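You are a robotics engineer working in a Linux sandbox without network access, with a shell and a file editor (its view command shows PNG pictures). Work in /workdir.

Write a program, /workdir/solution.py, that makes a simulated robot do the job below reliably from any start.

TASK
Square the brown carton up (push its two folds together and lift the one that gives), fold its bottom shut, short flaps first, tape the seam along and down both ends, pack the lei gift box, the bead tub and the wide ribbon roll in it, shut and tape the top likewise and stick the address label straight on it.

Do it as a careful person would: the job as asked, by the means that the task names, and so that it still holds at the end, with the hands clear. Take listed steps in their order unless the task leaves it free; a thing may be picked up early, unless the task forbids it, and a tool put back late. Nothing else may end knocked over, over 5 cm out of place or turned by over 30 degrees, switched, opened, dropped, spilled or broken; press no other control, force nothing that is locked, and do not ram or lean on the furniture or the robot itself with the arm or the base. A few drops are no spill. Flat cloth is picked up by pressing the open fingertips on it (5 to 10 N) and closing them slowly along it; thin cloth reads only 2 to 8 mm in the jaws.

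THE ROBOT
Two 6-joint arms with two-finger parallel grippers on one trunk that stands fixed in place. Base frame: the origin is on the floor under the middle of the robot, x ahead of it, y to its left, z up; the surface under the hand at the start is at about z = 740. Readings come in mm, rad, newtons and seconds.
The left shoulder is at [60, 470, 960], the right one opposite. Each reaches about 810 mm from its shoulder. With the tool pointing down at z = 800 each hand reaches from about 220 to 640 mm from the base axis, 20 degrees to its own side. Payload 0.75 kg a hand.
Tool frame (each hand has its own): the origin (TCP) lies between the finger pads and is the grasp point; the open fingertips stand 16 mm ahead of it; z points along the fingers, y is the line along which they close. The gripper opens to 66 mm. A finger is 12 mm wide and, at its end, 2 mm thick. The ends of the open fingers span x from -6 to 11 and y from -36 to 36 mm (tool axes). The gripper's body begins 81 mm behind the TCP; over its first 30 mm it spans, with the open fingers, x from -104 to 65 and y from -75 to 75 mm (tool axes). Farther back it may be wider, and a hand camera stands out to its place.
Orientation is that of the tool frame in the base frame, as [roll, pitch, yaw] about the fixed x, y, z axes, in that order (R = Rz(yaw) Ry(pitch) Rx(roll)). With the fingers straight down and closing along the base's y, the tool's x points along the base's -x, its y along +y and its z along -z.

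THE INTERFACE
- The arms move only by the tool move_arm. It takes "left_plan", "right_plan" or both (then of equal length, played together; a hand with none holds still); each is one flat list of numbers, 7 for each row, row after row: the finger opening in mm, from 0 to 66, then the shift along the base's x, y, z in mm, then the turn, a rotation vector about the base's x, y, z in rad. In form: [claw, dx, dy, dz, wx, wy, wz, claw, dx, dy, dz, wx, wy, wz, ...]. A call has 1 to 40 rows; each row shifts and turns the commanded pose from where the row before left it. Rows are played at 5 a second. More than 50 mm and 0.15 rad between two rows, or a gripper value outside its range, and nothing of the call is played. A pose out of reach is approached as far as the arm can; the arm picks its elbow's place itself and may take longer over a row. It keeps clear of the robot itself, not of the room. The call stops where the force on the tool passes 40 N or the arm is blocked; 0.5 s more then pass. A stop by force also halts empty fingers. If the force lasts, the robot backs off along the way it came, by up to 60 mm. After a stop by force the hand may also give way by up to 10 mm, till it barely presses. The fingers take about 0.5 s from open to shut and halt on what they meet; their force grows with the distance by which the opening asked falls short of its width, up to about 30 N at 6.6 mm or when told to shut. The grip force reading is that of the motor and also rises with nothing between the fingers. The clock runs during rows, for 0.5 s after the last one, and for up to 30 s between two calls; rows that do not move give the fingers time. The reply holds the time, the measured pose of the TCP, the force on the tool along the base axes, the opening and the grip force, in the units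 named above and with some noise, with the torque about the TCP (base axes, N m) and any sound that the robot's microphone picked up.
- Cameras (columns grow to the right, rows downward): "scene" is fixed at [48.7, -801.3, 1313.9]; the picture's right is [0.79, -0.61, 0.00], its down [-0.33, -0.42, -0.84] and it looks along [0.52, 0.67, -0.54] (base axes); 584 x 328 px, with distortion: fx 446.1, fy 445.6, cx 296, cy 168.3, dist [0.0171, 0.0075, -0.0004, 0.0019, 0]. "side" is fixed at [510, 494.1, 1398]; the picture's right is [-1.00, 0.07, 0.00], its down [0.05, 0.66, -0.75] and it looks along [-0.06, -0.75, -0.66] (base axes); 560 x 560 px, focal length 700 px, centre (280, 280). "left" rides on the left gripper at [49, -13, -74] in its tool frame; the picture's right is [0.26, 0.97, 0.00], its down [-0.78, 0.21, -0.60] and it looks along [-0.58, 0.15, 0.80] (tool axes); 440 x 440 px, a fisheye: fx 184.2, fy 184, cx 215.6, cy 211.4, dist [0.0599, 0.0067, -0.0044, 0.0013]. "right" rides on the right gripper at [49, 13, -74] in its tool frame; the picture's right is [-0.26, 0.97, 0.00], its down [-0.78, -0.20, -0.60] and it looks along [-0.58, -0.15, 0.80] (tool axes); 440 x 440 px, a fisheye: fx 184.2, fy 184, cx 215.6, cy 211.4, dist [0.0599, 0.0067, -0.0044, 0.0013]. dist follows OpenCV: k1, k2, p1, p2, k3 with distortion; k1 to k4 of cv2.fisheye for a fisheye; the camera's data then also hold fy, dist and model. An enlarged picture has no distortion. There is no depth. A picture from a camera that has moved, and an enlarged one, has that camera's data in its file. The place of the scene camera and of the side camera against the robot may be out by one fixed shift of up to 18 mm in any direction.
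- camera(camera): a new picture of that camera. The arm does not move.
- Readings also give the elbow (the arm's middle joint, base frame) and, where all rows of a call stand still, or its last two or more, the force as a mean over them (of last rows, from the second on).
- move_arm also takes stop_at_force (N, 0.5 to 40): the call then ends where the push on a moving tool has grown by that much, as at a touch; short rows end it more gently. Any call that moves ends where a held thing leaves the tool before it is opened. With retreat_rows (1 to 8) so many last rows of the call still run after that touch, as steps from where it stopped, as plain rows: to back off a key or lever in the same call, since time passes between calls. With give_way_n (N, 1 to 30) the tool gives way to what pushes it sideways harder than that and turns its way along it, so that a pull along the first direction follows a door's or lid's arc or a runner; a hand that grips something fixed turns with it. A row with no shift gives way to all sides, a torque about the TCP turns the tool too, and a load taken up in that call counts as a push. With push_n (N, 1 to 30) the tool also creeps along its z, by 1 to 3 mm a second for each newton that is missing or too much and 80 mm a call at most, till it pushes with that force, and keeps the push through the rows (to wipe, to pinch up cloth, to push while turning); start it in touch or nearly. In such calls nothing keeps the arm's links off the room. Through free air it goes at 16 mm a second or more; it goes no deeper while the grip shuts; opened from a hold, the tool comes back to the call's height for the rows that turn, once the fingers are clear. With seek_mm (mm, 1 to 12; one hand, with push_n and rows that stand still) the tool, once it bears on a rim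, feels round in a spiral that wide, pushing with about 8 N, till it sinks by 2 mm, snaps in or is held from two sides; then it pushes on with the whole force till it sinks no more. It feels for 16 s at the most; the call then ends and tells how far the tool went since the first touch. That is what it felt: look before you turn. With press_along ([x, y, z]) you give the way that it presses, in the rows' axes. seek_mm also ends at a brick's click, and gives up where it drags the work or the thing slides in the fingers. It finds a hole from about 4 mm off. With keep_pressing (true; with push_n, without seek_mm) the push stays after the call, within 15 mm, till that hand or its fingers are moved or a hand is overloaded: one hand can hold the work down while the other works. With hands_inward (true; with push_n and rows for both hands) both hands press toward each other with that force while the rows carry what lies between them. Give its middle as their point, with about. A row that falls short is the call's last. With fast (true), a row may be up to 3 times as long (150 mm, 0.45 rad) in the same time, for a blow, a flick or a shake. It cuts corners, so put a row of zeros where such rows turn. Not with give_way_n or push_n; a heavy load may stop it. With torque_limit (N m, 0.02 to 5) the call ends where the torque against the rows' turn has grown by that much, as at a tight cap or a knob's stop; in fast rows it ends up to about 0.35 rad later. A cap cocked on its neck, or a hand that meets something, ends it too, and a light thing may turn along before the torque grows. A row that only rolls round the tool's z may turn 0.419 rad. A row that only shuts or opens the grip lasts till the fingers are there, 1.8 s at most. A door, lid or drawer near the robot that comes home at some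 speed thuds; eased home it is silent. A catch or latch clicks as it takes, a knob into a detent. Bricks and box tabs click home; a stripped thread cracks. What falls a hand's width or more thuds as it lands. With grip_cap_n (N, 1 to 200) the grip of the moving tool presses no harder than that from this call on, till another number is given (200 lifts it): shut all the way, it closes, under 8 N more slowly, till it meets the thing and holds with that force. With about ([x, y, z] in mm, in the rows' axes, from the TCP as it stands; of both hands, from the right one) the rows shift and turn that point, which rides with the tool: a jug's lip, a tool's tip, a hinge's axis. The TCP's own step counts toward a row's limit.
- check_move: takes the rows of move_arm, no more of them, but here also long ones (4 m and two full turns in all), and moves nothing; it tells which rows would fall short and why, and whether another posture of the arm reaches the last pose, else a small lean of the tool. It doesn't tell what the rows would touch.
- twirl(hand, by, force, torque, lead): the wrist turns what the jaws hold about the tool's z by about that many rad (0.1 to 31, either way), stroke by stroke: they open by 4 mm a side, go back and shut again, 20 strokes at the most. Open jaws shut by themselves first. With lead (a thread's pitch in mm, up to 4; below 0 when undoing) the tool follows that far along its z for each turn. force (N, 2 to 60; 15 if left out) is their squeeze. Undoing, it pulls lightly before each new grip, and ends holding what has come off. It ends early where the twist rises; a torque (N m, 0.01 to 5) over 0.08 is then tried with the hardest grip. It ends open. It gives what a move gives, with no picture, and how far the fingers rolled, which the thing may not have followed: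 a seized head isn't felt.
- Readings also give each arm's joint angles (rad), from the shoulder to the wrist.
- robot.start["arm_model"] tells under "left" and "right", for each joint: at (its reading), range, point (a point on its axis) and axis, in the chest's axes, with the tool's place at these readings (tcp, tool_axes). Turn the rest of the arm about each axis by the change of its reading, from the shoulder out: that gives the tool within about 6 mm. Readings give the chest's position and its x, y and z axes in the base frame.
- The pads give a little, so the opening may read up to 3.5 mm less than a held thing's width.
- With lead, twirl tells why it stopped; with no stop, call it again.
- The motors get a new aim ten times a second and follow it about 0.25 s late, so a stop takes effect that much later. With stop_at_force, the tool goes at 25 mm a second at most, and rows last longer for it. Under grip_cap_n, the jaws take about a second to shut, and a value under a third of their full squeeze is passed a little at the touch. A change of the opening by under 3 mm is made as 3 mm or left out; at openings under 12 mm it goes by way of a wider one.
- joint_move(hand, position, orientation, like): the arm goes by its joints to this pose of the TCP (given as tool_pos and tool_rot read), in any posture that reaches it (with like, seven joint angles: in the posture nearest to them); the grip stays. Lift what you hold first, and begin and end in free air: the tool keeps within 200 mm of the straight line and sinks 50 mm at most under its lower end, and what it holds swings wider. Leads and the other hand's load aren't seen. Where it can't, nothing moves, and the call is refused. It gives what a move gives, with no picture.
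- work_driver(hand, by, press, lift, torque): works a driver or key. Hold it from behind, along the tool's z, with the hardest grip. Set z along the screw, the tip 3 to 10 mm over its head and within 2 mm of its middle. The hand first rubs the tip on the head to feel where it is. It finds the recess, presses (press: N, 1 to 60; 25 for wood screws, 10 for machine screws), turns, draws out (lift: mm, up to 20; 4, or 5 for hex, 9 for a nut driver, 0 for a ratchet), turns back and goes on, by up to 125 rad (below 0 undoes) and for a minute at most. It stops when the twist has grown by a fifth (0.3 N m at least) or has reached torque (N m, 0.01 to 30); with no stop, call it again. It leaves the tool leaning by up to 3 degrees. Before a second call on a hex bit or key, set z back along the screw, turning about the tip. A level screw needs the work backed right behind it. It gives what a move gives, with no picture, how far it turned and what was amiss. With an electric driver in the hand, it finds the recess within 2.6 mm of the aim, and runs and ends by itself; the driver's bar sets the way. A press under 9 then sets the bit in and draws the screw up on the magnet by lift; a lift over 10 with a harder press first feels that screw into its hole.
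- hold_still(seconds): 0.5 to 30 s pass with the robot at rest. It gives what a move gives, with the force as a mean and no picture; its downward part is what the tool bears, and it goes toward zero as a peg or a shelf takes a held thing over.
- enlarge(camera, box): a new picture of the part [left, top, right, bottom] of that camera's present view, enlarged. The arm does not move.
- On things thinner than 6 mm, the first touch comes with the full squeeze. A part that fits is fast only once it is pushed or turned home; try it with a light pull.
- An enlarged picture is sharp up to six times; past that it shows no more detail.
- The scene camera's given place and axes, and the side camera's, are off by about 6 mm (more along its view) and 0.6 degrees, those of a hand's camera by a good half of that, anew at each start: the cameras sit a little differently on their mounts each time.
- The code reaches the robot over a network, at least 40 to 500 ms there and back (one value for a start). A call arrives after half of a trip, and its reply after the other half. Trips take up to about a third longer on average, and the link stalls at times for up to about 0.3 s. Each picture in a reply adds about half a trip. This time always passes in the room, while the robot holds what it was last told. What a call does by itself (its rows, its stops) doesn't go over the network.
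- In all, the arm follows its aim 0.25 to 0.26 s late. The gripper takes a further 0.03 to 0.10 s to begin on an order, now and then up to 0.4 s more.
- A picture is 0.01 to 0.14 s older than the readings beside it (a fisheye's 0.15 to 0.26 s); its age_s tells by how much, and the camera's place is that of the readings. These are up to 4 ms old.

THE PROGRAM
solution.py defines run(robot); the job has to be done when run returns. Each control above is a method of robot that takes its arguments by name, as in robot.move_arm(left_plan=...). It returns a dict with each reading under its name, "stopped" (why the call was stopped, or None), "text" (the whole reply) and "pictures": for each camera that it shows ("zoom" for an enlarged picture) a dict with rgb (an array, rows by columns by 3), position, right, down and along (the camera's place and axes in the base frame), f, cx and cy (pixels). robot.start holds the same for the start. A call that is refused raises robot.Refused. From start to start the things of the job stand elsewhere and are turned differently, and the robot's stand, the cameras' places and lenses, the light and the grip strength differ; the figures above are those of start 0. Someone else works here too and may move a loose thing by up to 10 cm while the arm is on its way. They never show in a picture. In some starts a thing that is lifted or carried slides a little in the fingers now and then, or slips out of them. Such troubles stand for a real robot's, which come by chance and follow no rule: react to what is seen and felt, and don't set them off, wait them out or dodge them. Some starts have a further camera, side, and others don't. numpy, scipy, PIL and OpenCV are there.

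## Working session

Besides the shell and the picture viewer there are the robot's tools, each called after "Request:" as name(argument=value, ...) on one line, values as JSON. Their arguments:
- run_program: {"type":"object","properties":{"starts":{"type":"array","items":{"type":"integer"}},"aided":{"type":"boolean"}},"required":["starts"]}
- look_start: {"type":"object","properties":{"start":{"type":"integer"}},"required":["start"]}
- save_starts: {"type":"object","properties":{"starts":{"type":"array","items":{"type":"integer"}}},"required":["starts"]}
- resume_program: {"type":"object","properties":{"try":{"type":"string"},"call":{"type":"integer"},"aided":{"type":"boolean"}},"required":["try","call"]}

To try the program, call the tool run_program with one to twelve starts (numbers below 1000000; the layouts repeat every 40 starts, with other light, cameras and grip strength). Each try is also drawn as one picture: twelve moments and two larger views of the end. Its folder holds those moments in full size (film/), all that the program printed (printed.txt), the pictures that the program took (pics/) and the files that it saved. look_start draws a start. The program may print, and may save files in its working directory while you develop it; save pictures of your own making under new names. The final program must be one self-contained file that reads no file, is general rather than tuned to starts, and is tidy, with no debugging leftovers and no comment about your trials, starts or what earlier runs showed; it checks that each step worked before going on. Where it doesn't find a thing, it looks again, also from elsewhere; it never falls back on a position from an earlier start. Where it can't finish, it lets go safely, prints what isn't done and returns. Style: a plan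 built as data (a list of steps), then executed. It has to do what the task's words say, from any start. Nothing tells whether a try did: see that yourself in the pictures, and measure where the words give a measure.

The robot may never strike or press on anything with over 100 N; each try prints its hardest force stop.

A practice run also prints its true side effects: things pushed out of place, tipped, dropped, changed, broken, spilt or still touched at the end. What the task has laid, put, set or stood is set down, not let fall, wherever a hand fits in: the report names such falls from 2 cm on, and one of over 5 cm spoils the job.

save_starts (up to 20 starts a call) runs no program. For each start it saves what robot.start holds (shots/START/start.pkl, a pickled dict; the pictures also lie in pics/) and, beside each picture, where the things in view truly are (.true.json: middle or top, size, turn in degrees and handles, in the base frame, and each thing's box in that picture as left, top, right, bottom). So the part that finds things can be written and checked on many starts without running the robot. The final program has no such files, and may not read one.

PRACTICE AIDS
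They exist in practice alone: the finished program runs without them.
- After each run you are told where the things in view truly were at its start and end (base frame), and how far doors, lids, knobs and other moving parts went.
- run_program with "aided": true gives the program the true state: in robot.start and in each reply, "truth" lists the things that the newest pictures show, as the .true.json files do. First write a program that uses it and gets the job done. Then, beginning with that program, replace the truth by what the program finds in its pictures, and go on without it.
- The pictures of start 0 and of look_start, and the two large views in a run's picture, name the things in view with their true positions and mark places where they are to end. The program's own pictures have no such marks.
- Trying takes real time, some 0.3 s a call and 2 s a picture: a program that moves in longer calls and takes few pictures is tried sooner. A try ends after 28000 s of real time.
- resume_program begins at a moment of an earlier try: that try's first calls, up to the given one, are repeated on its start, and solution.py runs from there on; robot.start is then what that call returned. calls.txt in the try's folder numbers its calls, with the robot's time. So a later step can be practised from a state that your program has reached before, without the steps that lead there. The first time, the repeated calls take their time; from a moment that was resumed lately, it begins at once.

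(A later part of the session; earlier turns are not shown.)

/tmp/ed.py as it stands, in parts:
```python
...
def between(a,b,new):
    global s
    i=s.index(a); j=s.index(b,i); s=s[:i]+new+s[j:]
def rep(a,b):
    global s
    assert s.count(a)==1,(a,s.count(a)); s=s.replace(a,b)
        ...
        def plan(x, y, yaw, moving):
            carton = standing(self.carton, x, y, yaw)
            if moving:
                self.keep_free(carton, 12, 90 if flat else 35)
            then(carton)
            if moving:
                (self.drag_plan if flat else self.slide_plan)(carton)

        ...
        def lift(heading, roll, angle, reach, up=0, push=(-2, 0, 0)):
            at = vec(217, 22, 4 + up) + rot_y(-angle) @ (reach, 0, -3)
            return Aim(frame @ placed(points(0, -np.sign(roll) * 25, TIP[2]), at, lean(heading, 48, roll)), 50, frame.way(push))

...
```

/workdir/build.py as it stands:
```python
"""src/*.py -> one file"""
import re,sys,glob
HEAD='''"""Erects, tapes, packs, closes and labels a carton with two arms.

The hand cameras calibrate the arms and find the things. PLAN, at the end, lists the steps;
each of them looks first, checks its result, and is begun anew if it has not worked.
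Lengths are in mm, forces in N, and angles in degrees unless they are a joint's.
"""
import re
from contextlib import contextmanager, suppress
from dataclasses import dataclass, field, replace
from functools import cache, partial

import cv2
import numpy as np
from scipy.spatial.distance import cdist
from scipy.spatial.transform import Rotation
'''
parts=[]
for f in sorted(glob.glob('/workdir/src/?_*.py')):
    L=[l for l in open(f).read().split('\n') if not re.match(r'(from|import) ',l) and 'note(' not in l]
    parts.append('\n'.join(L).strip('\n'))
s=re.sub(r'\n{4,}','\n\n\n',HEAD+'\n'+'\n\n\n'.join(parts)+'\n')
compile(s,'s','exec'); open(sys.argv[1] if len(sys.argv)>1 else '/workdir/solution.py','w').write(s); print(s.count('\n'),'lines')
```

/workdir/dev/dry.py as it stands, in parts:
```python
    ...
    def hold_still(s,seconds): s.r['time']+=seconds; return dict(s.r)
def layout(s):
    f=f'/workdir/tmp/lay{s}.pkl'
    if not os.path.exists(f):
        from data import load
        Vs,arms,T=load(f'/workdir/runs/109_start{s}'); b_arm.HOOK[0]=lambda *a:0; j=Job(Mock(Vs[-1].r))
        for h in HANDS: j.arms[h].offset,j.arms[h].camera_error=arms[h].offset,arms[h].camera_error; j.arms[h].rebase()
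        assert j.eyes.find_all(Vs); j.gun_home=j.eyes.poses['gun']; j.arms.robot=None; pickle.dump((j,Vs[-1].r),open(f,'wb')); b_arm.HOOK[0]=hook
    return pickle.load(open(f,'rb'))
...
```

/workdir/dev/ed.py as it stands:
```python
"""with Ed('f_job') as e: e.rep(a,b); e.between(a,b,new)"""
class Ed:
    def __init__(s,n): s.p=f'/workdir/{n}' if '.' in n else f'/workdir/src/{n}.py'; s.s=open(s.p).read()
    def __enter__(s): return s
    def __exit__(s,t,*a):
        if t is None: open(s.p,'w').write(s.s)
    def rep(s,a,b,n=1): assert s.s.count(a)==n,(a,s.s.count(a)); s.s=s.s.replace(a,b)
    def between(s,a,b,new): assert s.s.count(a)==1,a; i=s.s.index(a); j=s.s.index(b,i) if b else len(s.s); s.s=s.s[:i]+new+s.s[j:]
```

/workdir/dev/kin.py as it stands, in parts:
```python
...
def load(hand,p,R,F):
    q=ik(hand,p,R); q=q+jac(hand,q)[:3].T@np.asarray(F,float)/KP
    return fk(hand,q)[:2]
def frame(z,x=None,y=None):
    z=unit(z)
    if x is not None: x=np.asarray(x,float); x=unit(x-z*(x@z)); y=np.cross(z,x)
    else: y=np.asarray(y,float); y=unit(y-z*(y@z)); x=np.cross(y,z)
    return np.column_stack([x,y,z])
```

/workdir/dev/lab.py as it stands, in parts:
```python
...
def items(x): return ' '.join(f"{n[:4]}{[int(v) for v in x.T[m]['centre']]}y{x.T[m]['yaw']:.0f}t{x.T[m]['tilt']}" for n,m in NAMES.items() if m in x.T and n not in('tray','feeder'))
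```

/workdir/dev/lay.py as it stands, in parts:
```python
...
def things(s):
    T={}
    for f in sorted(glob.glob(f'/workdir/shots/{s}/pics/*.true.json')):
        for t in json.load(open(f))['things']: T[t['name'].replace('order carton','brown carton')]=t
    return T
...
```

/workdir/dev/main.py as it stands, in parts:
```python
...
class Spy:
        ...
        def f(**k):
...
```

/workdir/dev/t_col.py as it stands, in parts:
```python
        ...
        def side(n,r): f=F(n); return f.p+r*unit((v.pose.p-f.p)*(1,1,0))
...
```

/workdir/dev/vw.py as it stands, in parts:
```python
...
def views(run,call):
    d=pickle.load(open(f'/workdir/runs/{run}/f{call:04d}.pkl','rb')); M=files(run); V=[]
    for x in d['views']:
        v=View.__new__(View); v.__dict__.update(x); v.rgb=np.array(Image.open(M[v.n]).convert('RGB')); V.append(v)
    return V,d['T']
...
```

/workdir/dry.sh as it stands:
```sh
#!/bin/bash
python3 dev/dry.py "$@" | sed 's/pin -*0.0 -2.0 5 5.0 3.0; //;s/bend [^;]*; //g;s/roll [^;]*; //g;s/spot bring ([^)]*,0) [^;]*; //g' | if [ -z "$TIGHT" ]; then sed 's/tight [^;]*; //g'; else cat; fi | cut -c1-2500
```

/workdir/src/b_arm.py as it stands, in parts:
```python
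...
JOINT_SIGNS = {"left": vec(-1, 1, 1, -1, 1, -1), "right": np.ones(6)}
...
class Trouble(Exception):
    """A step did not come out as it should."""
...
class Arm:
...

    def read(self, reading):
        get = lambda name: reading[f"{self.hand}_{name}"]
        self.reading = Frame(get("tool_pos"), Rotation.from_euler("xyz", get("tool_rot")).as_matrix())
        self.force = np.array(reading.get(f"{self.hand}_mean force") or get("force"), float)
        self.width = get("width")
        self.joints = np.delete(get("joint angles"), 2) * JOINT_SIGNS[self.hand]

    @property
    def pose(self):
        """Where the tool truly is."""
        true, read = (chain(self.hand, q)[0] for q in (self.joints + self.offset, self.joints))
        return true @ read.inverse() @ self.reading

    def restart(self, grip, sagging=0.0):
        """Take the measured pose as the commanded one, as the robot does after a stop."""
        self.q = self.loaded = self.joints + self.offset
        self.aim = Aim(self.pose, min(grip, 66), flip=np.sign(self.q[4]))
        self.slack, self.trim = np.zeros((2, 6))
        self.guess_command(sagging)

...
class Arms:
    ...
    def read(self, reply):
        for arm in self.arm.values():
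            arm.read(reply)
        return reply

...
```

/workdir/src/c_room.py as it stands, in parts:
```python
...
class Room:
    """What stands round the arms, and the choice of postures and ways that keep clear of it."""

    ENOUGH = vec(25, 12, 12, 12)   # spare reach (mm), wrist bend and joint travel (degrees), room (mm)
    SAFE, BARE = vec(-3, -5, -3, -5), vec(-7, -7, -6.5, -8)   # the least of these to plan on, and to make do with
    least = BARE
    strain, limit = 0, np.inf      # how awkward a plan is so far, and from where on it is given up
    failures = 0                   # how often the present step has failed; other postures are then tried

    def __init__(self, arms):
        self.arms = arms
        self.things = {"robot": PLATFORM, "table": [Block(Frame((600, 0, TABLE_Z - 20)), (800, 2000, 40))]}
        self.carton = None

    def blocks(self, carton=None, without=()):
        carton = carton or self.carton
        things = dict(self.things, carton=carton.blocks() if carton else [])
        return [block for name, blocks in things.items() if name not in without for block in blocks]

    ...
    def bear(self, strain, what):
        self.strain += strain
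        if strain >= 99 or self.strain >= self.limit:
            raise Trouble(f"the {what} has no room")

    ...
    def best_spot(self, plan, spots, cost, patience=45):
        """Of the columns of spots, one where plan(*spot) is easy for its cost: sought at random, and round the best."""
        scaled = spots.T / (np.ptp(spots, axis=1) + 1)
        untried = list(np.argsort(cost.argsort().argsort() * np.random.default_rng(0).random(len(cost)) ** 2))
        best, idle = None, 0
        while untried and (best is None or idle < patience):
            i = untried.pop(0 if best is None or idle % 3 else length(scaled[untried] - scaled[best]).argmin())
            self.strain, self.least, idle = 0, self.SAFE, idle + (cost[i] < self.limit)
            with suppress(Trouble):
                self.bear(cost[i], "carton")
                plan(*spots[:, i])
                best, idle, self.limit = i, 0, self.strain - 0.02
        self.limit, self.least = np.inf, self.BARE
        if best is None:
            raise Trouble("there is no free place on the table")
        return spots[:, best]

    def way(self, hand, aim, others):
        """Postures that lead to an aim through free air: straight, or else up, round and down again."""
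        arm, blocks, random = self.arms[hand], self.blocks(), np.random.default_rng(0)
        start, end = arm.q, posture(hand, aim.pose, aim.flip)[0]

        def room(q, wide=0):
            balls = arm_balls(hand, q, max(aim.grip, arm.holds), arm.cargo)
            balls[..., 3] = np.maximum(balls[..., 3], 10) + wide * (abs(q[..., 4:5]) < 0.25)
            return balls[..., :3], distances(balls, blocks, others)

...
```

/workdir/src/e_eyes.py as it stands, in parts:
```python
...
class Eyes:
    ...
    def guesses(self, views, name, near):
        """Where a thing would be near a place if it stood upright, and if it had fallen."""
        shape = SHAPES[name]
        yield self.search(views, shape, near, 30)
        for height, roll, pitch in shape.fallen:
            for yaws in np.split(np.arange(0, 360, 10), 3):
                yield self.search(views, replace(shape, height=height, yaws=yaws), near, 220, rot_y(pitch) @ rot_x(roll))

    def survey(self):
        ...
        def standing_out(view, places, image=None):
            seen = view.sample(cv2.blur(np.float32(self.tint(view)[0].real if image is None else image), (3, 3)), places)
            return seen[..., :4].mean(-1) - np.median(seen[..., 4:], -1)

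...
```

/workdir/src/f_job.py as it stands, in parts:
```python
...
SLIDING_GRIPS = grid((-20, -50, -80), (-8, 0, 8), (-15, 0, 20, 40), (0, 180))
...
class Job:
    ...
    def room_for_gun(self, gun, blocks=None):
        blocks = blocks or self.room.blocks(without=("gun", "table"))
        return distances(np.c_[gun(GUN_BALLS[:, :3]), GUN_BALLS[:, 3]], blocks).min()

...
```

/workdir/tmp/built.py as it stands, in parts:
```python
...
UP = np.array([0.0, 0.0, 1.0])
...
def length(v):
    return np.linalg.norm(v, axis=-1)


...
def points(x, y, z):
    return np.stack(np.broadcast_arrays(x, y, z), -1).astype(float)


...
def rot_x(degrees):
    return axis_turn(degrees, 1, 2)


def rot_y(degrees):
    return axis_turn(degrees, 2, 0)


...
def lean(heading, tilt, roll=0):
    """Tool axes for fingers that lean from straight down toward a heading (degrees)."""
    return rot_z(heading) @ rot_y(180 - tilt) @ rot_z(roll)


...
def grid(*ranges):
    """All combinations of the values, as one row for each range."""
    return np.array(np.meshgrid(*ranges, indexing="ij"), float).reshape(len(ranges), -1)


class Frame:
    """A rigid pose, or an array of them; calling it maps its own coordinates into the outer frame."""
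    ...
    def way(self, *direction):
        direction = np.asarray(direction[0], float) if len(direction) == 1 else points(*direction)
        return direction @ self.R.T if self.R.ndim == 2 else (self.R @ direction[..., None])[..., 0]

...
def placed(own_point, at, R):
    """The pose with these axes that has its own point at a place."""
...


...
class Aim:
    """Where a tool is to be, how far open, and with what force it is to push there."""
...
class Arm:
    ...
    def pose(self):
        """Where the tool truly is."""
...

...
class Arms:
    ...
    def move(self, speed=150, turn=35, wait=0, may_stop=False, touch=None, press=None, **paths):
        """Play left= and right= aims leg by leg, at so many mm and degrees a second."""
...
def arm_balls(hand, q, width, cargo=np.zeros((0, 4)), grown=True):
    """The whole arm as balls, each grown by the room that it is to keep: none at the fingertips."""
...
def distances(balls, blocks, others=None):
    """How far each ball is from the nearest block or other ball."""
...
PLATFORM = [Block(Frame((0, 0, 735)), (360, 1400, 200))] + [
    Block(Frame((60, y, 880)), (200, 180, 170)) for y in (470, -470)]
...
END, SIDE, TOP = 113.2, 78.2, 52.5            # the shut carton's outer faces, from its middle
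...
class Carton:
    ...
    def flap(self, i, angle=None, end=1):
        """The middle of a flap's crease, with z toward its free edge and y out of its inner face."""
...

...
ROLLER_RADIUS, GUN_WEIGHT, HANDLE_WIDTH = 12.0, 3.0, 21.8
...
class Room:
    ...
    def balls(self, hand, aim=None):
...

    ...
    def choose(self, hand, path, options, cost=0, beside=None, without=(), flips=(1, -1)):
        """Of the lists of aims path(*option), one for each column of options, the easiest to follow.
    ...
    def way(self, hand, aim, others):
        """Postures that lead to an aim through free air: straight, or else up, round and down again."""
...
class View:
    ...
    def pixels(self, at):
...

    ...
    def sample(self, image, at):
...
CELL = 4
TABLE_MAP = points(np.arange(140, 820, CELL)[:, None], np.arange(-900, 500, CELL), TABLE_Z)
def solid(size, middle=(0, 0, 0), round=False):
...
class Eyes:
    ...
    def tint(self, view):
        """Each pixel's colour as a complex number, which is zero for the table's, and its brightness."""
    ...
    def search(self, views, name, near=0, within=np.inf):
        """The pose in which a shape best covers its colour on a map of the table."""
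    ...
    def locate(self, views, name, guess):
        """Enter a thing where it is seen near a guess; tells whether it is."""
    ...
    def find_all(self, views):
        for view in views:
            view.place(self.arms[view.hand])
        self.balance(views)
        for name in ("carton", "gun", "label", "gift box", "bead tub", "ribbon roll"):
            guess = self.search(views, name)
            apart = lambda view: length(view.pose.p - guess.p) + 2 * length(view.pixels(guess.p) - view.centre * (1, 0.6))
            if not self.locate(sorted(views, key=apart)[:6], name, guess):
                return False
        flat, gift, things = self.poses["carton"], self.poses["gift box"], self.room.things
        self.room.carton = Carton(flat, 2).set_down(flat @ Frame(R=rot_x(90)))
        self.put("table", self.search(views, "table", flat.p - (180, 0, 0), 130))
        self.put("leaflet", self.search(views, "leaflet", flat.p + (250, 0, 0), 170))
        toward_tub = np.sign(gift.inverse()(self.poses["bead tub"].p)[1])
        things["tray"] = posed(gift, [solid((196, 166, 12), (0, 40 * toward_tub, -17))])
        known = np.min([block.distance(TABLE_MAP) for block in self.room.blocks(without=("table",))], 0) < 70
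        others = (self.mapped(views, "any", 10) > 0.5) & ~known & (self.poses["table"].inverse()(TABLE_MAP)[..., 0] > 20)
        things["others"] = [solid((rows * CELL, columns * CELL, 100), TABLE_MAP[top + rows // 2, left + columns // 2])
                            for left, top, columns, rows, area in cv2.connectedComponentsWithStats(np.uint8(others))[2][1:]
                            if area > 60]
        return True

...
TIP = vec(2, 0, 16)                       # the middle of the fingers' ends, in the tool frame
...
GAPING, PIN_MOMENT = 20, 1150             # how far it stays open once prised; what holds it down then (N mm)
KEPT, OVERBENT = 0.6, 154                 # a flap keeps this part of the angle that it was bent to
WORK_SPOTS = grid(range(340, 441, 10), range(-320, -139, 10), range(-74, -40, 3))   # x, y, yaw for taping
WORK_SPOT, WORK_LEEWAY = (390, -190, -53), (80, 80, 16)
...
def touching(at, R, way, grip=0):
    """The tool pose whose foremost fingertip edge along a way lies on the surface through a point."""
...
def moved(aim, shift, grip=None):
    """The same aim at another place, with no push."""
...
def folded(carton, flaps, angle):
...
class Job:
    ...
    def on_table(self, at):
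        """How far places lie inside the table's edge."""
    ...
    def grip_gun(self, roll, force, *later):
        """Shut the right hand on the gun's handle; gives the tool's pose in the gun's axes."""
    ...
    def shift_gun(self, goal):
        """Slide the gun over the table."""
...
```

```bash
cd /workdir && sed -n 110,130p dev/main.py; ls runs | grep -E "^12[0-4]_" | tr '\n' ' '; ls runs/124_start70/ck_*; grep -n "SAFE" src/*.py; cat tmp/raw.py
```

```text
            if not attempt(job,*PLAN[k]): log('GAVE UP'); return
            save(k+1)
        log('END t%.0f'%G.rb.r['time'],time.strftime('%H:%M'))
    except KeyboardInterrupt: log('ABORT')
    except Exception: log('CRASH',[f"{f.name}:{f.lineno}" for f in traceback.extract_tb(sys.exc_info()[2])],repr(sys.exc_info()[1]))
def ctx(robot,frm):
    G.see,G.patience,G.troubles=True,0,0
    G.k,job,G.cams=pickle.load(open(f'/workdir/runs/{frm[0]}/ck_{frm[1]}.pkl','rb')); G.rb=job.arms.robot=Spy(robot,frm[1]); job.__dict__.setdefault('gun_place',job.eyes.poses['gun']); G.job=job
    return job
def guarded(f):
    def g(robot):
        try: f(robot)
        except BaseException: log('CRASH',[f"{f.name}:{f.lineno}" for f in traceback.extract_tb(sys.exc_info()[2])],repr(sys.exc_info()[1]))
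    return g
120_start0 120_start1 120_start11 120_start12 120_start13 120_start2 120_start3 120_start4 120_start5 120_start6 120_start7 120_start9 121_start0 121_start1 121_start11 121_start2 121_start3 121_start4 121_start5 121_start6 121_start7 121_start9 122_start14 122_start16 122_start17 122_start18 122_start19 122_start21 122_start22 122_start23 122_start24 122_start26 122_start28 122_start29 123_start10 123_start15 123_start20 123_start25 123_start27 123_start30 123_start31 123_start32 123_start33 123_start34 123_start35 123_start8 124_start36 124_start37 124_start38 124_start39 124_start48 124_start52 124_start53 124_start56 124_start59 124_start60 124_start62 124_start70 runs/124_start70/ck_110.pkl
runs/124_start70/ck_172.pkl
runs/124_start70/ck_213.pkl
runs/124_start70/ck_248.pkl
runs/124_start70/ck_276.pkl
runs/124_start70/ck_300.pkl
runs/124_start70/ck_525.pkl
runs/124_start70/ck_579.pkl
runs/124_start70/ck_609.pkl
runs/124_start70/ck_654.pkl
runs/124_start70/ck_704.pkl
runs/124_start70/ck_740.pkl
runs/124_start70/ck_793.pkl
runs/124_start70/ck_98.pkl
src/c_room.py:141:    SAFE, BARE = vec(-3, -5, -3, -5), vec(-7, -7, -6.5, -8)   # the least of these to plan on, and to make do with
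src/c_room.py:240:            self.strain, self.least, idle = 0, self.SAFE, idle + (cost[i] < self.limit)
src/f_job.py:311:            self.room.least = Room.SAFE if moving else Room.BARE
import sys,glob,re,pickle,os,json,functools
sys.path.insert(0,'/workdir/tmp')
from t15 import *
@functools.cache
def index(run):
    out=[]
    for f in glob.glob(f'/workdir/runs/{run}/pics/*.json'):
        m=re.search(r'(\d+)_(left|right)\.json',f)
        if m: j=json.load(open(f)); out.append((int(m[1]),m[2],np.array(j['position']),f[:-4]+'png'))
    return out
def rviews(run,call):
    d=pickle.load(open(f'/workdir/runs/{run}/f{call:04d}.pkl','rb')); V=[]
    for x in d['views']:
        v=View.__new__(View); v.__dict__.update(x); p=(chain(v.hand,v.joints)[0]@v.mount).p
        f=min((e for e in index(run) if e[1]==v.hand),key=lambda e:length(e[2]-p)+1e-4*abs(e[0]-v.n))[3]
        v.rgb=np.array(Image.open(f).convert('RGB')); V.append(v)
    return V,d
```

```bash
cd /workdir && cat > tmp/e4.py <<'EOF'
from ed import *
with Ed('c_room') as e:
    e.rep('''            self.strain, self.least, idle = 0, self.SAFE, idle + (cost[i] < self.limit)''','''            self.strain, self.least, idle = 0, self.safe, idle + (cost[i] < self.limit)''')
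    e.rep('''    def blocks(self, carton=None, without=()):''','''    @property
    def safe(self):
        return self.BARE if self.failures % 3 == 2 else self.SAFE

    def blocks(self, carton=None, without=()):''')
with Ed('f_job') as e:
    e.rep('Room.SAFE if moving','self.room.safe if moving')
s=open('dev/dry.py').read()
s=s.replace('''def layout(s):
''','''def layout(s):
    if '_' in s:
        k,j,_=pickle.load(open(min(glob.glob(f'/workdir/runs/{s}/ck_*.pkl'),key=lambda f:int(f.split('_')[-1][:-4])),'rb')); r={'time':0}
        for h,a in j.arms.arm.items(): r.update({h+'_force':np.zeros(3),h+'_width':66,h+'_tool_pos':a.reading.p,h+'_tool_rot':Rotation.from_matrix(a.reading.R).as_euler('xyz'),h+'_joint angles':np.insert(a.joints*JOINT_SIGNS[h],2,0)})
        return j,r
''')
open('dev/dry.py','w').write(s)
EOF
PYTHONPATH=dev python3 tmp/e4.py; (UNTIL=5 ./dry.sh $(ls runs | grep -E "^12[0234]_") > tmp/dry_out.txt 2>&1 &) ; python3 build.py tmp/built.py; awk 'length>120' tmp/built.py | wc -l; awk 'length>125 {print FILENAME": "FNR": "length}' src/*.py; sed -n 60,94p src/c_room.py; cat src/d_sight.py; sed -n 1,94p src/b_arm.py
```

```text
2280 lines
24
src/e_eyes.py: 123: 126
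src/e_eyes.py: 317: 128
src/f_job.py: 213: 127
src/f_job.py: 372: 130
src/f_job.py: 617: 133
src/f_job.py: 710: 129
src/f_job.py: 774: 131
src/f_job.py: 837: 129
src/f_job.py: 846: 126
src/f_job.py: 946: 126
        nearest = np.minimum(nearest, (cdist(flat[:, :3], others[:, :3]) - others[:, 3]).min(1) + 6)
    return (nearest - flat[:, 3]).reshape(balls.shape[:-1])


TABLE_Z = 740.0
PLATFORM = [Block(Frame((0, 0, 735)), (360, 1400, 200))] + [
    Block(Frame((60, y, 880)), (200, 180, 170)) for y in (470, -470)]

# ---------------------------------------------------------------- the carton

CARD, FLAP, SHUT = 3.2, 76.0, (90,) * 4
END, SIDE, TOP = 113.2, 78.2, 52.5            # the shut carton's outer faces, from its middle
WALLS = [(220.0, 101.0), (150.0, 94.0)] * 2   # length and height, in turn round the carton


@dataclass
class Carton:
    """The carton about its middle: x along the long walls, z along the folds between the walls."""
    pose: Frame
    angle: float = 90.0              # between the first wall and the second
    upper: tuple = (0, 0, 0, 0)      # how far each flap at the +z end is folded in
    lower: tuple = (0, 0, 0, 0)

    def wall(self, i):
        """The middle of a wall, with x along it and y into the carton."""
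        turn = rot_z(180 * (i // 2) + self.angle * (i % 2))
        across = rot_z(180 * ((i + 1) // 2) + self.angle * ((i + 1) % 2))[:, 0] * WALLS[i - 1][0] / 2
        return self.pose @ Frame(-across - turn[:, 1] * CARD / 2, turn)

    def flap(self, i, angle=None, end=1):
        """The middle of a flap's crease, with z toward its free edge and y out of its inner face."""
        if angle is None:
            angle = (self.upper if end > 0 else self.lower)[i]
        return self.wall(i) @ Frame((0, 0, end * WALLS[i][1] / 2), rot_y(90 - 90 * end) @ rot_x(-angle))

from c_room import *
import cv2

# ---------------------------------------------------------------- the hand cameras


class View:
    """A hand camera's picture, with the posture that it was taken in."""

    def __init__(self, picture, arm):
        self.rgb, self.hand, self.joints = picture["rgb"], arm.hand, arm.joints
        self.focal, self.centre = vec(picture["f"], picture["fy"]), vec(picture["cx"], picture["cy"])
        self.lens = np.r_[picture["dist"][::-1], 1]
        axes = Rotation.from_matrix(np.column_stack([picture[name] for name in ("right", "down", "along")]))
        self.mount = chain(arm.hand, arm.joints)[0].inverse() @ Frame(picture["position"], axes.as_matrix())
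        self.place(arm)

    def place(self, arm):
        self.pose = chain(arm.hand, self.joints + arm.offset)[0] @ self.mount @ arm.camera_error

    def pixels(self, at):
        own = (at - self.pose.p) @ self.pose.R
        off = length(own[..., :2]) + 1e-9
        angle = np.minimum(np.arctan2(off, own[..., 2]), 2)
        return self.centre + self.focal * own[..., :2] * (angle * np.polyval(self.lens, angle ** 2) / off)[..., None]

    def rays(self, pixels):
        """The directions of pixels, in the camera's axes."""
        flat = (pixels - self.centre) / self.focal
        angle = off = length(flat)[..., None] + 1e-9
        for _ in range(10):
            angle = off / np.polyval(self.lens, angle ** 2)
        return np.concatenate([flat * np.sin(angle) / off, np.cos(angle)], -1)

    def sample(self, image, at):
        return cv2.remap(image, np.float32(self.pixels(at)), None, cv2.INTER_LINEAR)


def past_the_hand(views, hand):
    """The pixels of a camera that its own open hand does not hide."""
    brightest = np.percentile([view.rgb[..., 1] for view in views if view.hand == hand], 85, axis=0)
    return cv2.erode(np.uint8(brightest > 0.55 * np.percentile(brightest, 90)), np.ones((9, 9)))


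def matched_rays(views):
    """For every detail that two views share: the views' numbers, and its direction in each."""
    sift, features, matches = cv2.SIFT_create(700, contrastThreshold=0.015, enable_precise_upscale=True), [], []
    clear = {hand: past_the_hand(views, hand) for hand in HANDS}
    for i, view in enumerate(views):
        keys, looks = sift.detectAndCompute(cv2.cvtColor(view.rgb, cv2.COLOR_RGB2GRAY), clear[view.hand])
        if len(keys) < 8:
            continue
        rays, looks = view.rays(np.array([key.pt for key in keys])), np.sqrt(looks / looks.sum(1, keepdims=True))
        for j, other_rays, other_looks in features:
            unlike = 1 - looks @ other_looks.T
            nearest, (first, second) = unlike.argmin(1), np.partition(unlike, 1)[:, :2].T
            sure = (first < 0.64 * second) & (unlike.argmin(0)[nearest] == np.arange(len(nearest)))
            if sure.sum() >= 8:
                matches.append((np.full(sure.sum(), i), np.full(sure.sum(), j), rays[sure], other_rays[nearest[sure]]))
        features.append((i, rays, looks))
    if len(matches) < len(views):
        raise Trouble("the cameras show too few details")
    return [np.concatenate(column) for column in zip(*matches)]


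def calibrate(arms, views):
    """Find the joints' offsets and the cameras' seats with which the rays to shared details meet."""
    first, second, first_rays, second_rays = matched_rays(views)
    likely = np.r_[np.full(6, 0.05), 3, 3, 7, np.full(3, 0.006)]
    numbers = {hand: [i for i, view in enumerate(views) if view.hand == hand] for hand in HANDS}
    joints, mounts = np.array([view.joints for view in views]), [view.mount for view in views]

    def misses(guess):
        cameras = Frame([mount.p for mount in mounts], [mount.R for mount in mounts])
        for (hand, own), errors in zip(numbers.items(), guess.reshape(2, -1) * likely):
            arms[hand].offset, arms[hand].camera_error = errors[:6], Frame(errors[6:9], rot(errors[9:]))
            true = (chain(hand, joints[own] + errors[:6])[0] @ Frame(cameras.p[own], cameras.R[own])
                    @ arms[hand].camera_error)
            cameras.p[own], cameras.R[own] = true.p, true.R
        a, b = Frame(R=cameras.R[first]).way(first_rays), Frame(R=cameras.R[second]).way(second_rays)
        between = unit(cameras.p[second] - cameras.p[first] + 1e-6)
        planes = np.cross(between, a), np.cross(between, b)
        return (planes[0] * b).sum(1) / (length(np.hstack(planes)) + 1e-6)

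    guess, pair = np.zeros(24), first * len(views) + second
    for scale in np.r_[np.geomspace(0.05, 0.002, 14), 0.002, 0.002]:
        miss = misses(guess)
        slopes = np.array([(misses(guess + 0.01 * step) - miss) / 0.01 for step in np.eye(24)])
        weight = 1 / (1 + (miss / scale) ** 2) ** 2
        weight *= (np.bincount(pair, weight) / np.maximum(np.bincount(pair), 12))[pair] / scale ** 2
        guess -= np.linalg.solve((slopes * weight) @ slopes.T + np.eye(24), slopes @ (weight * miss) + guess)
    return np.sum(np.abs(misses(guess)) < 0.002)
from a_geom import *
import re
from dataclasses import dataclass, field, replace

# ---------------------------------------------------------------- the arms

HANDS = ("left", "right")
OTHER = dict(zip(HANDS, HANDS[::-1]))
SHOULDER = {"left": vec(60, 470, 960), "right": vec(60, -470, 960)}
UPPER_ARM, FOREARM, HAND, CRANK = 305.85, 300.0, 199.7, 0.196
JOINT_RANGE = np.array([[-3.054, 3.054], [-1.815, 1.2217], [0.035, 3.107],
                        [-3.054, 3.054], [-1.8326, 2.199], [-3.054, 3.054]])
JOINT_SIGNS = {"left": vec(-1, 1, 1, -1, 1, -1), "right": np.ones(6)}
STIFFNESS = vec(65, 265, 227, 78, 90, 10.4) * 1e3   # N mm per rad
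SAG = vec(0, 1.87, 2, 12, 10, 0) * 1e-6            # rad per N mm of the arm's own weight
FRICTION = vec(1, 3, 5.6, 4.6, 5, 4) * 1e-3         # rad that a moving joint trails by
LOAD_FRICTION = vec(0, 1.45, 0, 0, 0, 0) * 1e-6     # more of it, per N mm of weight


HOOK = [lambda *a: None]   # note(
def note(*a): return HOOK[0](*a)


class Trouble(Exception):
    """A step did not come out as it should."""


def chain(hand, q):
    """The tool's pose, and each joint's place and axis."""
    d = np.moveaxis(np.degrees(q), -1, 0)
    waist = rot_z(d[0])
    elbow = SHOULDER[hand] + (waist @ rot_y(d[1] + np.degrees(CRANK)))[..., 2] * UPPER_ARM
    forearm = waist @ rot_y(d[1] + d[2]) @ rot_z(d[3])
    wrist = elbow + forearm[..., 2] * FOREARM
    R = forearm @ rot_y(d[4]) @ rot_z(d[5])
    places = np.broadcast_arrays(SHOULDER[hand], SHOULDER[hand], elbow, wrist, wrist, wrist)
    axes = np.broadcast_arrays(UP, waist[..., 1], waist[..., 1], forearm[..., 2], forearm[..., 1], R[..., 2])
    return Frame(wrist + R[..., 2] * HAND, R), np.array(places), np.array(axes)


def posture(hand, pose, flip=1):
    """The joint angles that give a tool pose, with the wrist bent one way or the other, and the reach left."""
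    w = pose(0, 0, -HAND) - SHOULDER[hand]
    spare = UPPER_ARM + FOREARM - length(w)
    d = np.clip(length(w), 10, UPPER_ARM + FOREARM - 0.01)
    rise = np.arccos((UPPER_ARM ** 2 + d * d - FOREARM ** 2) / (2 * UPPER_ARM * d))
    bend = np.arccos((d * d - UPPER_ARM ** 2 - FOREARM ** 2) / (2 * UPPER_ARM * FOREARM))
    q = [np.radians(bearing(w)), np.arctan2(length(w[..., :2]), w[..., 2]) - rise - CRANK, bend + CRANK]
    M = rot_y(-np.degrees(q[1] + q[2])) @ rot_z(-np.degrees(q[0])) @ pose.R
    q += [np.arctan2(flip * M[..., 1, 2], flip * M[..., 0, 2]), flip * np.arccos(np.clip(M[..., 2, 2], -1, 1)),
          np.arctan2(flip * M[..., 2, 1], -flip * M[..., 2, 0])]
    return np.stack(q, -1), spare


def torques(places, axes, point, force, joints=6):
    """Joint torques (N mm) of a force at a point that the first so many joints carry."""
    torque = np.einsum("i...j,i...j->...i", axes, np.cross(point - places, force))
    torque[..., joints:] = 0
    return torque


def own_weight(tool, places, axes):
    shoulder, _, elbow, wrist = places[:4]
    return (torques(places, axes, 0.3 * shoulder + 0.7 * elbow, -7.85 * UP, 2)
            + torques(places, axes, 0.4 * elbow + 0.6 * wrist, -7.26 * UP, 3)
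            + torques(places, axes, tool(-10, 0, -120), -9.32 * UP))


def shortfall(remark):
    found = re.search(r"short by ([\d.]+) mm and ([\d.]+) rad", remark)
    return float(found[1]) + HAND * float(found[2]) if found else 0


@dataclass
class Aim:
    """Where a tool is to be, how far open, and with what force it is to push there."""
    pose: Frame = None
    grip: float = None
    push: np.ndarray = field(default_factory=lambda: np.zeros(3))
    carton: object = None   # the carton as it will be by then, where the move changes it
    flip: int = 1           # the way that the wrist is bent
    q: np.ndarray = None    # the joint angles, where the arm is to go there by its joints


class Arm:
    """Turns aims into rows, making up for the soft joints' sag and friction."""

    camera_error = Frame()                  # how its camera sits, against how it is said to
    contact = vec(0, 0, 12)                 # where in the tool frame its pushes act
    load, load_at = 0.0, vec(0, 0, 0)       # the weight that it carries, and where
    cargo, holds = np.zeros((0, 4)), 0.0    # that thing as balls in the tool frame, and its width
    guessed = False                         # whether the commanded pose is known only roughly

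    def __init__(self, hand, reading):
```

```bash
cd /workdir && awk 'length>120 && !/note\(/ {print FILENAME":"FNR": "$0}' src/*.py
```

```text
src/c_room.py:134: PARKED = {"left": Aim(Frame((370, 330, 1000), lean(-20, 0)), 66), "right": Aim(Frame((370, -470, 1000), lean(20, 0)), 66)}
src/e_eyes.py:118:         """Pictures of a place from above, facing away from the shoulder if not told how; each attempt tries another side."""
src/e_eyes.py:123:         swing, tilt, roll, far = grid(sides, range(0 if facing is None else 20, 51, 10), range(-150, 181, 30), (0.9, 1, 1.15))
src/e_eyes.py:270:                 yield self.search(views, replace(shape, height=height, yaws=yaws), near, 220, rot_y(pitch) @ rot_x(roll))
src/e_eyes.py:289:             apart = lambda view: length(view.pose.p - guess.p) + 2 * length(view.pixels(guess.p) - view.centre * (1, 0.6))
src/e_eyes.py:301:                             for left, top, columns, rows, area in cv2.connectedComponentsWithStats(np.uint8(others))[2][1:]
src/e_eyes.py:317:         """Look for a thing from several sides, ever farther round its last place; the hand on its side of the carton begins."""
src/e_eyes.py:379:             seen = view.sample(cv2.blur(np.float32(self.tint(view)[0].real if image is None else image), (3, 3)), places)
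src/e_eyes.py:391:                       standing_out(left, box(-END, across, TOP - down)), standing_out(right, box(END, across, TOP - down))]
src/f_job.py:115:         aims.append(Aim(touching(at, R, side * flap.R[:, 1], grip), grip, force * flap.R[:, 1], folded(carton, [i], angle)))
src/f_job.py:213:         over, grasp, *rolled, away = self.room.choose(hand, path, options, abs(options.T - (34, 0, 0, 0)) @ (1, 3, 1, 0) / 100)
src/f_job.py:249:                     else Aim(Frame(carton.pose.p, rot_z(carton.pose.yaw)) @ pose, 30, -7 * UP, carton) for carton in stages]
src/f_job.py:372:             return Aim(frame @ placed(points(0, -np.sign(roll) * 25, TIP[2]), at, lean(heading, tilt, roll)), 50, frame.way(push))
src/f_job.py:375:         self.room.choose("right", lambda *o: [lift(*o, *stage) for stage in ((0, 180), (45, 140), (90, 133), (130, 133))],
src/f_job.py:530:             for angle, grip, force in ((23, 66, 0), (55, 66, 0), (80, 66, 3), (105, 66, 5), (128, 56, 5), (OVERBENT, 25, 3)):
src/f_job.py:593:         """Bend the near long flap out a little and the far one by an angle, so that their twists on the carton cancel."""
src/f_job.py:617:                 return left, room.choose("right", partial(on_flap, left[-1].carton, 0, near, 60), rights, rights[0] / 200, left[-1:])
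src/f_job.py:710:         free = np.minimum(distances(balls, room.blocks(carton, (name, "table"))), self.eyes.on_table(balls[..., :3]) - 30).min(0)
src/f_job.py:774:             way = [Frame(start.toward(goal, done * shift).p, start.toward(goal, done * turn).R) for done in np.linspace(0.2, 1, 5)]
src/f_job.py:788:             self.arms.move(right=[moved(aim, 3 * UP) for aim in self.grip_gun(200, SLIDING_GRIPS, *way)], speed=60, turn=25)
src/f_job.py:804:         self.shift_gun(next((place for place in places if self.room_for_gun(place, self.carton.blocks()) > 5), places[-1]))
src/f_job.py:837:         upright = np.array([[0, -1, 0], [0, 0, 1], [-1, 0, 0]]) @ rot_y(np.degrees(np.arctan2(hanging.R[2, 0], hanging.R[0, 0])))
src/f_job.py:846:                 i = np.minimum(ease, distances(arm_balls("right", q, HANDLE_WIDTH), PLATFORM[:1]).min(1)).clip(max=0).argmax()
src/f_job.py:946:             return [pinch(carton.pose @ LABELLED @ Frame(points(x, 0, z)), grip, (turn, tilt, roll)) for x, z, grip in stages]
```

```bash
cd /workdir && cat > tmp/e5.py <<'EOF'
from ed import *
with Ed('c_room') as e:
    e.rep('''66), "right": Aim(Frame((370, -470''','''66),
          "right": Aim(Frame((370, -470''')
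with Ed('e_eyes') as e:
    e.rep('''"""Pictures of a place from above, facing away from the shoulder if not told how; each attempt tries another side."""''','''"""Pictures of a place from above, by default facing away from the shoulder; each attempt tries another side."""''')
    e.rep('''        swing, tilt, roll, far = grid(sides, range(0 if facing is None else 20, 51, 10), range(-150, 181, 30), (0.9, 1, 1.15))
''','''        tilts = range(0 if facing is None else 20, 51, 10)
        swing, tilt, roll, far = grid(sides, tilts, range(-150, 181, 30), (0.9, 1, 1.15))
''')
    e.rep('''            for yaws in np.split(np.arange(0, 360, 10), 3):
                yield self.search(views, replace(shape, height=height, yaws=yaws), near, 220, rot_y(pitch) @ rot_x(roll))
''','''            tipped = rot_y(pitch) @ rot_x(roll)
            for yaws in np.split(np.arange(0, 360, 10), 3):
                yield self.search(views, replace(shape, height=height, yaws=yaws), near, 220, tipped)
''')
    e.rep('''            apart = lambda view: length(view.pose.p - guess.p) + 2 * length(view.pixels(guess.p) - view.centre * (1, 0.6))
            if not self.locate(sorted(views, key=apart)[:6], name, guess):
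''','''            apart = [length(v.pose.p - guess.p) + 2 * length(v.pixels(guess.p) - v.centre * (1, 0.6)) for v in views]
            if not self.locate([views[i] for i in np.argsort(apart)[:6]], name, guess):
''')
    e.rep('''        things["others"] = [solid((rows * CELL, columns * CELL, 100), TABLE_MAP[top + rows // 2, left + columns // 2])
                            for left, top, columns, rows, area in cv2.connectedComponentsWithStats(np.uint8(others))[2][1:]
                            if area > 60]
''','''        patches = cv2.connectedComponentsWithStats(np.uint8(others))[2][1:]
        things["others"] = [solid((rows * CELL, columns * CELL, 100), TABLE_MAP[top + rows // 2, left + columns // 2])
                            for left, top, columns, rows, area in patches if area > 60]
''')
    e.rep('''"""Look for a thing from several sides, ever farther round its last place; the hand on its side of the carton begins."""''','''"""Look for a thing from several sides, ever farther round its last place; the nearer hand begins."""''')
    e.rep('''            seen = view.sample(cv2.blur(np.float32(self.tint(view)[0].real if image is None else image), (3, 3)), places)
''','''            image = self.tint(view)[0].real if image is None else image
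            seen = view.sample(cv2.blur(np.float32(image), (3, 3)), places)
''')
    e.rep('''TOP - down)), standing_out(right, box(END''','''TOP - down)),
                      standing_out(right, box(END''')
with Ed('f_job') as e:
    e.rep('''        aims.append(Aim(touching(at, R, side * flap.R[:, 1], grip), grip, force * flap.R[:, 1], folded(carton, [i], angle)))
''','''        inward = flap.R[:, 1]
        aims.append(Aim(touching(at, R, side * inward, grip), grip, force * inward, folded(carton, [i], angle)))
''')
    e.rep('''        over, grasp, *rolled, away = self.room.choose(hand, path, options, abs(options.T - (34, 0, 0, 0)) @ (1, 3, 1, 0) / 100)
''','''        cost = abs(options.T - (34, 0, 0, 0)) @ (1, 3, 1, 0) / 100
        over, grasp, *rolled, away = self.room.choose(hand, path, options, cost)
''')
    e.rep('''30, -7 * UP, carton) for carton in stages]''','''30, -7 * UP, carton)
                    for carton in stages]''')
    e.rep('''            return Aim(frame @ placed(points(0, -np.sign(roll) * 25, TIP[2]), at, lean(heading, tilt, roll)), 50, frame.way(push))
''','''            lower_tip = points(0, -np.sign(roll) * 25, TIP[2])
            return Aim(frame @ placed(lower_tip, at, lean(heading, tilt, roll)), 50, frame.way(push))
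''')
    e.rep('''        self.room.choose("right", lambda *o: [lift(*o, *stage) for stage in ((0, 180), (45, 140), (90, 133), (130, 133))],
''','''        stages = (0, 180), (45, 140), (90, 133), (130, 133)
        self.room.choose("right", lambda *option: [lift(*option, *stage) for stage in stages],
''')
    e.rep('''            for angle, grip, force in ((23, 66, 0), (55, 66, 0), (80, 66, 3), (105, 66, 5), (128, 56, 5), (OVERBENT, 25, 3)):
''','''            for angle, grip, force in zip((23, 55, 80, 105, 128, OVERBENT), (66, 66, 66, 66, 56, 25), (0, 0, 3, 5, 5, 3)):
''' if 0 else '''            for angle, grip, force in CREASING:
''')
    e.rep('''WORK_SPOTS = grid''','''# A short flap's angle as it is creased, with the fingers' opening and their push.
CREASING = (23, 66, 0), (55, 66, 0), (80, 66, 3), (105, 66, 5), (128, 56, 5), (154, 25, 3)
WORK_SPOTS = grid''')
    e.rep('''KEPT, OVERBENT = 0.6, 154                 #''','''KEPT = 0.6                                #''')
    e.rep('''"""Bend the near long flap out a little and the far one by an angle, so that their twists on the carton cancel."""''','''"""Bend the near long flap out a little and the far one by an angle, so that their twists cancel."""''')
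    e.rep('''                return left, room.choose("right", partial(on_flap, left[-1].carton, 0, near, 60), rights, rights[0] / 200, left[-1:])
''','''                shutting = partial(on_flap, left[-1].carton, 0, near, 60)
                return left, room.choose("right", shutting, rights, rights[0] / 200, left[-1:])
''')
    e.rep('''        free = np.minimum(distances(balls, room.blocks(carton, (name, "table"))), self.eyes.on_table(balls[..., :3]) - 30).min(0)
''','''        free = np.minimum(distances(balls, room.blocks(carton, (name, "table"))),
                          self.eyes.on_table(balls[..., :3]) - 30).min(0)
''')
    e.rep('''done * turn).R) for done in np.linspace(0.2, 1, 5)]''','''done * turn).R)
                   for done in np.linspace(0.2, 1, 5)]''')
    e.rep('''            self.arms.move(right=[moved(aim, 3 * UP) for aim in self.grip_gun(200, SLIDING_GRIPS, *way)], speed=60, turn=25)
''','''            grasps = self.grip_gun(200, SLIDING_GRIPS, *way)
            self.arms.move(right=[moved(aim, 3 * UP) for aim in grasps], speed=60, turn=25)
''')
    e.rep('''        self.shift_gun(next((place for place in places if self.room_for_gun(place, self.carton.blocks()) > 5), places[-1]))
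''','''        free = (place for place in places if self.room_for_gun(place, self.carton.blocks()) > 5)
        self.shift_gun(next(free, places[-1]))
''')
    e.rep('''        upright = np.array([[0, -1, 0], [0, 0, 1], [-1, 0, 0]]) @ rot_y(np.degrees(np.arctan2(hanging.R[2, 0], hanging.R[0, 0])))
''','''        nose_down = np.degrees(np.arctan2(hanging.R[2, 0], hanging.R[0, 0]))
        upright = np.array([[0, -1, 0], [0, 0, 1], [-1, 0, 0]]) @ rot_y(nose_down)
''')
    e.rep('''                i = np.minimum(ease, distances(arm_balls("right", q, HANDLE_WIDTH), PLATFORM[:1]).min(1)).clip(max=0).argmax()
''','''                room = distances(arm_balls("right", q, HANDLE_WIDTH), PLATFORM[:1]).min(1)
                i = np.minimum(ease, room).clip(max=0).argmax()
''')
    e.rep('''grip, (turn, tilt, roll)) for x, z, grip in stages]''','''grip, (turn, tilt, roll))
                    for x, z, grip in stages]''')
EOF
PYTHONPATH=dev python3 tmp/e5.py; grep -n OVERBENT src/*.py; python3 build.py tmp/built.py; awk 'length>120' tmp/built.py; python3 -m pyflakes tmp/built.py 2>&1 | head; sleep 420; cut -c1-400 tmp/dry_out.txt | head -5; grep -l "END" /tmp/dry12*/log.txt | wc -l; grep "TROUBLE\|BAD" /tmp/dry12*/log.txt | cut -c1-200
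```

```text
2300 lines
python3.13: No module named pyflakes
26
```

```bash
cd /workdir && sleep 330; grep -l "END" /tmp/dry12*/log.txt | wc -l; grep "TROUBLE\|BAD" /tmp/dry12*/log.txt | cut -c1-200; pgrep -f dry.py | wc -l; grep -h "spot" /tmp/dry12*/log.txt | awk '{print $(NF-1)}' | sort -t s -k2 -n | tail -8 | tr '\n' ' '
```

```text
44
/tmp/dry124_start53/log.txt:13 TROUBLE there is no free place on the table ['square:447', 'bring:323', 'spot:79', 'best_spot:251'] 
3
s5.2 s6.3 s6.5 s6.7 s6.7 s7.7 s8.7 s11.2 
```

```bash
cd /workdir && cut -c1-1100 /tmp/dry124_start53/log.txt; grep -A8 "== 2 " runs/124_start53/log.txt | cut -c1-160; grep -B3 -A3 "robot's body" runs/124_start53/log.txt | cut -c1-160; grep -h "spot" /tmp/dry12*/log.txt -H | awk '{s=$(NF-1); sub("s","",s); if (s+0>6) print}' | cut -c1-120
```

```text
0 == 1 make room beside the carton t0 20:32
5    width 0
7 == 2 square the carton up t18 20:32
8    spot bring (435,-260,-68,1) s0.0 1s
13    spot bring (435,-260,-68,0) s0.0 0s
13 {'pin_plan:349': (771, (-102, '(445,-360,-90,1)')), 'keep_free:138': (6170, (-102, '(490,-360,-82,1)')), 'squaring_plan:382': (175, (-102, '(420,-360,-98,1)')), 'pin_plan:350le2': (66, (-104, '(410,-340,-110,1)')), 'pin_plan:350le0': (43, (-114, '(450,-350,-90,1)')), 'inside_plan:365le2': (15, (-108, '(405,-320,-110,1)')), 'drag_plan:260le2': (2, (-115, '(410,-330,-110,1)')), 'lift_plan:375ri2': (3, (-107, '(395,-320,-114,1)')), 'lift_plan:375ri3': (5, (-110, '(405,-330,-114,1)')), 'stages_to:243': (1, (-13, '(415,-330,-110,1)'))}
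13 TROUBLE there is no free place on the table ['square:447', 'bring:323', 'spot:79', 'best_spot:251'] 
13 ABORT
111 == 2 square the carton up t260 17:46
115   plac (482,-305,-67) a2 (0,0,0,0) q0.97 err(5,0,0,1) a(2) B(0,0,0,0) T(0,?,0,0)
115    spot bring (435,-260,-67,1) s0.0 1s
120   appr (480,-305,-67) a2 (0,0,0,0) q1.00 err(3,0,0,1) a(2) B(0,?,0,0) T(0,?,0,0)
127   plac (436,-258,-67) a2 (0,0,0,0) q0.98 err(3,0,0,0) a(2) B(0,?,0,0) T(0,?,0,0)
127    spot bring (436,-258,-67,0) s0.0 0s
127    spot bring (405,-320,-110,1) s14.0 16s
127    tight drag_plan left (28,35,30,36) 1 (22,8,-1,-4)
133   appr (436,-258,-67) a2 (0,0,0,0) q0.99 err(3,0,0,0) a(2) B(0,?,0,0) T(0,?,0,0)
127    spot bring (405,-320,-110,1) s14.0 16s
127    tight drag_plan left (28,35,30,36) 1 (22,8,-1,-4)
133   appr (436,-258,-67) a2 (0,0,0,0) q0.99 err(3,0,0,0) a(2) B(0,?,0,0) T(0,?,0,0)
134    short {'left': "row 8 (row 8: the arm would meet the robot's body; short by 11.0 mm and 0.017 rad)"}
135    short {'left': "row 1 (row 1: the arm would meet the robot's body; short by 20.0 mm and 0.035 rad)"}
138    astray left (1,0,-2) True
139    astray right (1,2,0) True
143   plac (411,-320,-108) a2 (0,0,0,0) q0.98 err(3,-1,0,0) a(2) B(0,?,0,0) T(0,?,0,0)
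/tmp/dry120_start11/log.txt:13    spot bring (420,-290,-105,0) s6.3 7s
/tmp/dry120_start13/log.txt:15    spot bring (415,-280,-110,1) s8.7 13s
/tmp/dry120_start13/log.txt:21    spot bring (415,-280,-110,0) s6.7 3s
/tmp/dry120_start4/log.txt:8    spot bring (465,-190,-82,1) s6.5 11s
/tmp/dry123_start10/log.txt:8    spot bring (405,-230,-110,1) s11.2 22s
/tmp/dry123_start10/log.txt:14    spot bring (405,-230,-110,0) s7.7 3s
/tmp/dry124_start39/log.txt:8    spot bring (435,-260,-102,1) s6.7 15s
```

```bash
cd /workdir && cat > tmp/e6.py <<'EOF'
from ed import *
with Ed('c_room') as e:
    e.rep('''    @property
    def safe(self):
        return self.BARE if self.failures % 3 == 2 else self.SAFE

''','')
    e.rep('''    least = BARE
''','''    least, safe = BARE, SAFE
''')
    e.between('''        untried = list(np.argsort(cost''','''    def way(''','''        order = np.argsort(cost.argsort().argsort() * np.random.default_rng(0).random(len(cost)) ** 2)
        for self.safe in (self.SAFE, self.BARE):
            untried, best, idle = list(order), None, 0
            while untried and (best is None or idle < patience):
                i = untried.pop(0 if best is None or idle % 3 else length(scaled[untried] - scaled[best]).argmin())
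                self.strain, self.least, idle = 0, self.safe, idle + (cost[i] < self.limit)
                with suppress(Trouble):
                    self.bear(cost[i], "carton")
                    plan(*spots[:, i])
                    best, idle, self.limit = i, 0, self.strain - 0.02
            self.limit, self.least = np.inf, self.BARE
            if best is not None:
                return spots[:, best]
        raise Trouble("there is no free place on the table")

''')
EOF
PYTHONPATH=dev python3 tmp/e6.py; grep -l "END" /tmp/dry12*/log.txt | wc -l; grep "TROUBLE\|BAD" /tmp/dry12*/log.txt | cut -c1-200; pgrep -f dry.py | wc -l; timeout 560 ./dry.sh 124_start53 124_start70 | cut -c1-1500
```

```text
47
/tmp/dry124_start53/log.txt:13 TROUBLE there is no free place on the table ['square:447', 'bring:323', 'spot:79', 'best_spot:251'] 
0
#### 124_start53
[1] width 0; [2] spot bring (435,-260,-68,1) s0.0 1s; spot bring (405,-310,-110,1) s17.6 56s; inside (65,12,7); [3] spot bring (420,-225,-90,1) s3.3 1s; spot carry (370,-140,-62) s1.4 7s; [4] lag 0.0 0.0; lag 0.0 0.0; [5] spot bring (380,-170,-44,1) s1.7 20s; [6] lag 0.0; [7] width 0; cam (322,-85,169) (106,30,0,220); [8] spot bring (360,-200,-70,1) s0.6 3s; spot carry (380,-225,-80) s1.9 3s; spot carry (380,-225,-80) s1.8 1s; [9] spot bring (390,-230,-38,1) s1.4 6s; [10] spot bring (390,-270,-53,1) s1.9 4s; [11] [12] [13] spot bring (380,-140,-62,1) s0.9 3s; lag 0.0 0.0; lag 0.0 0.0; [14] spot bring (410,-160,-47,1) s3.8 22s; [15] lag 0.0; [16] width 0; cam (322,-85,169) (103,30,0,220); [17] spot bring (380,-200,-47,1) s1.5 2s; light 100.0 50.0; [18] [19] [20] width 0; [21] END t1295 20:38; 
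#### 124_start70
[1] width 0; [2] spot bring (460,-210,-98,1) s4.0 19s; inside (110,12,7); [3] spot bring (440,-150,-80,1) s0.4 2s; spot carry (380,-150,-62) s1.5 7s; [4] lag 0.0 0.0; lag 0.0 0.0; [5] spot bring (380,-160,-44,1) s3.1 22s; [6] lag 0.0; BAD right (50,-16,141,36,-6,-34) (50,-19,140,70,-4,-68) ['fold_near_flap:642', 'let_go:173']; [7] width 0; cam (322,-85,169) (106,30,0,220); [8] spot bring (380,-175,-70,1) s0.6 4s; spot carry (380,-200,-70) s2.3 2s; spot carry (380,-200,-70) s2.2 2s; [9] spot bring (390,-240,-44,1) s1.7 7s; [10] spot bring (390,-260,-56,1) s1.2 3s; [11] [12] [13] spot bring (390,-170,-56,1) s1.2 5s; lag 0.0 0.0; lag 0.0 0.0; [14] spot bring (390,-160,-47,1) s3.6 41s; [15] lag 0.0; [16] width 0; cam (322,-85,169) (103,30,0,220); [17] light 100.0 50.0; [18] [19] [20] width 0; [21] END t1281 20:38; 
```

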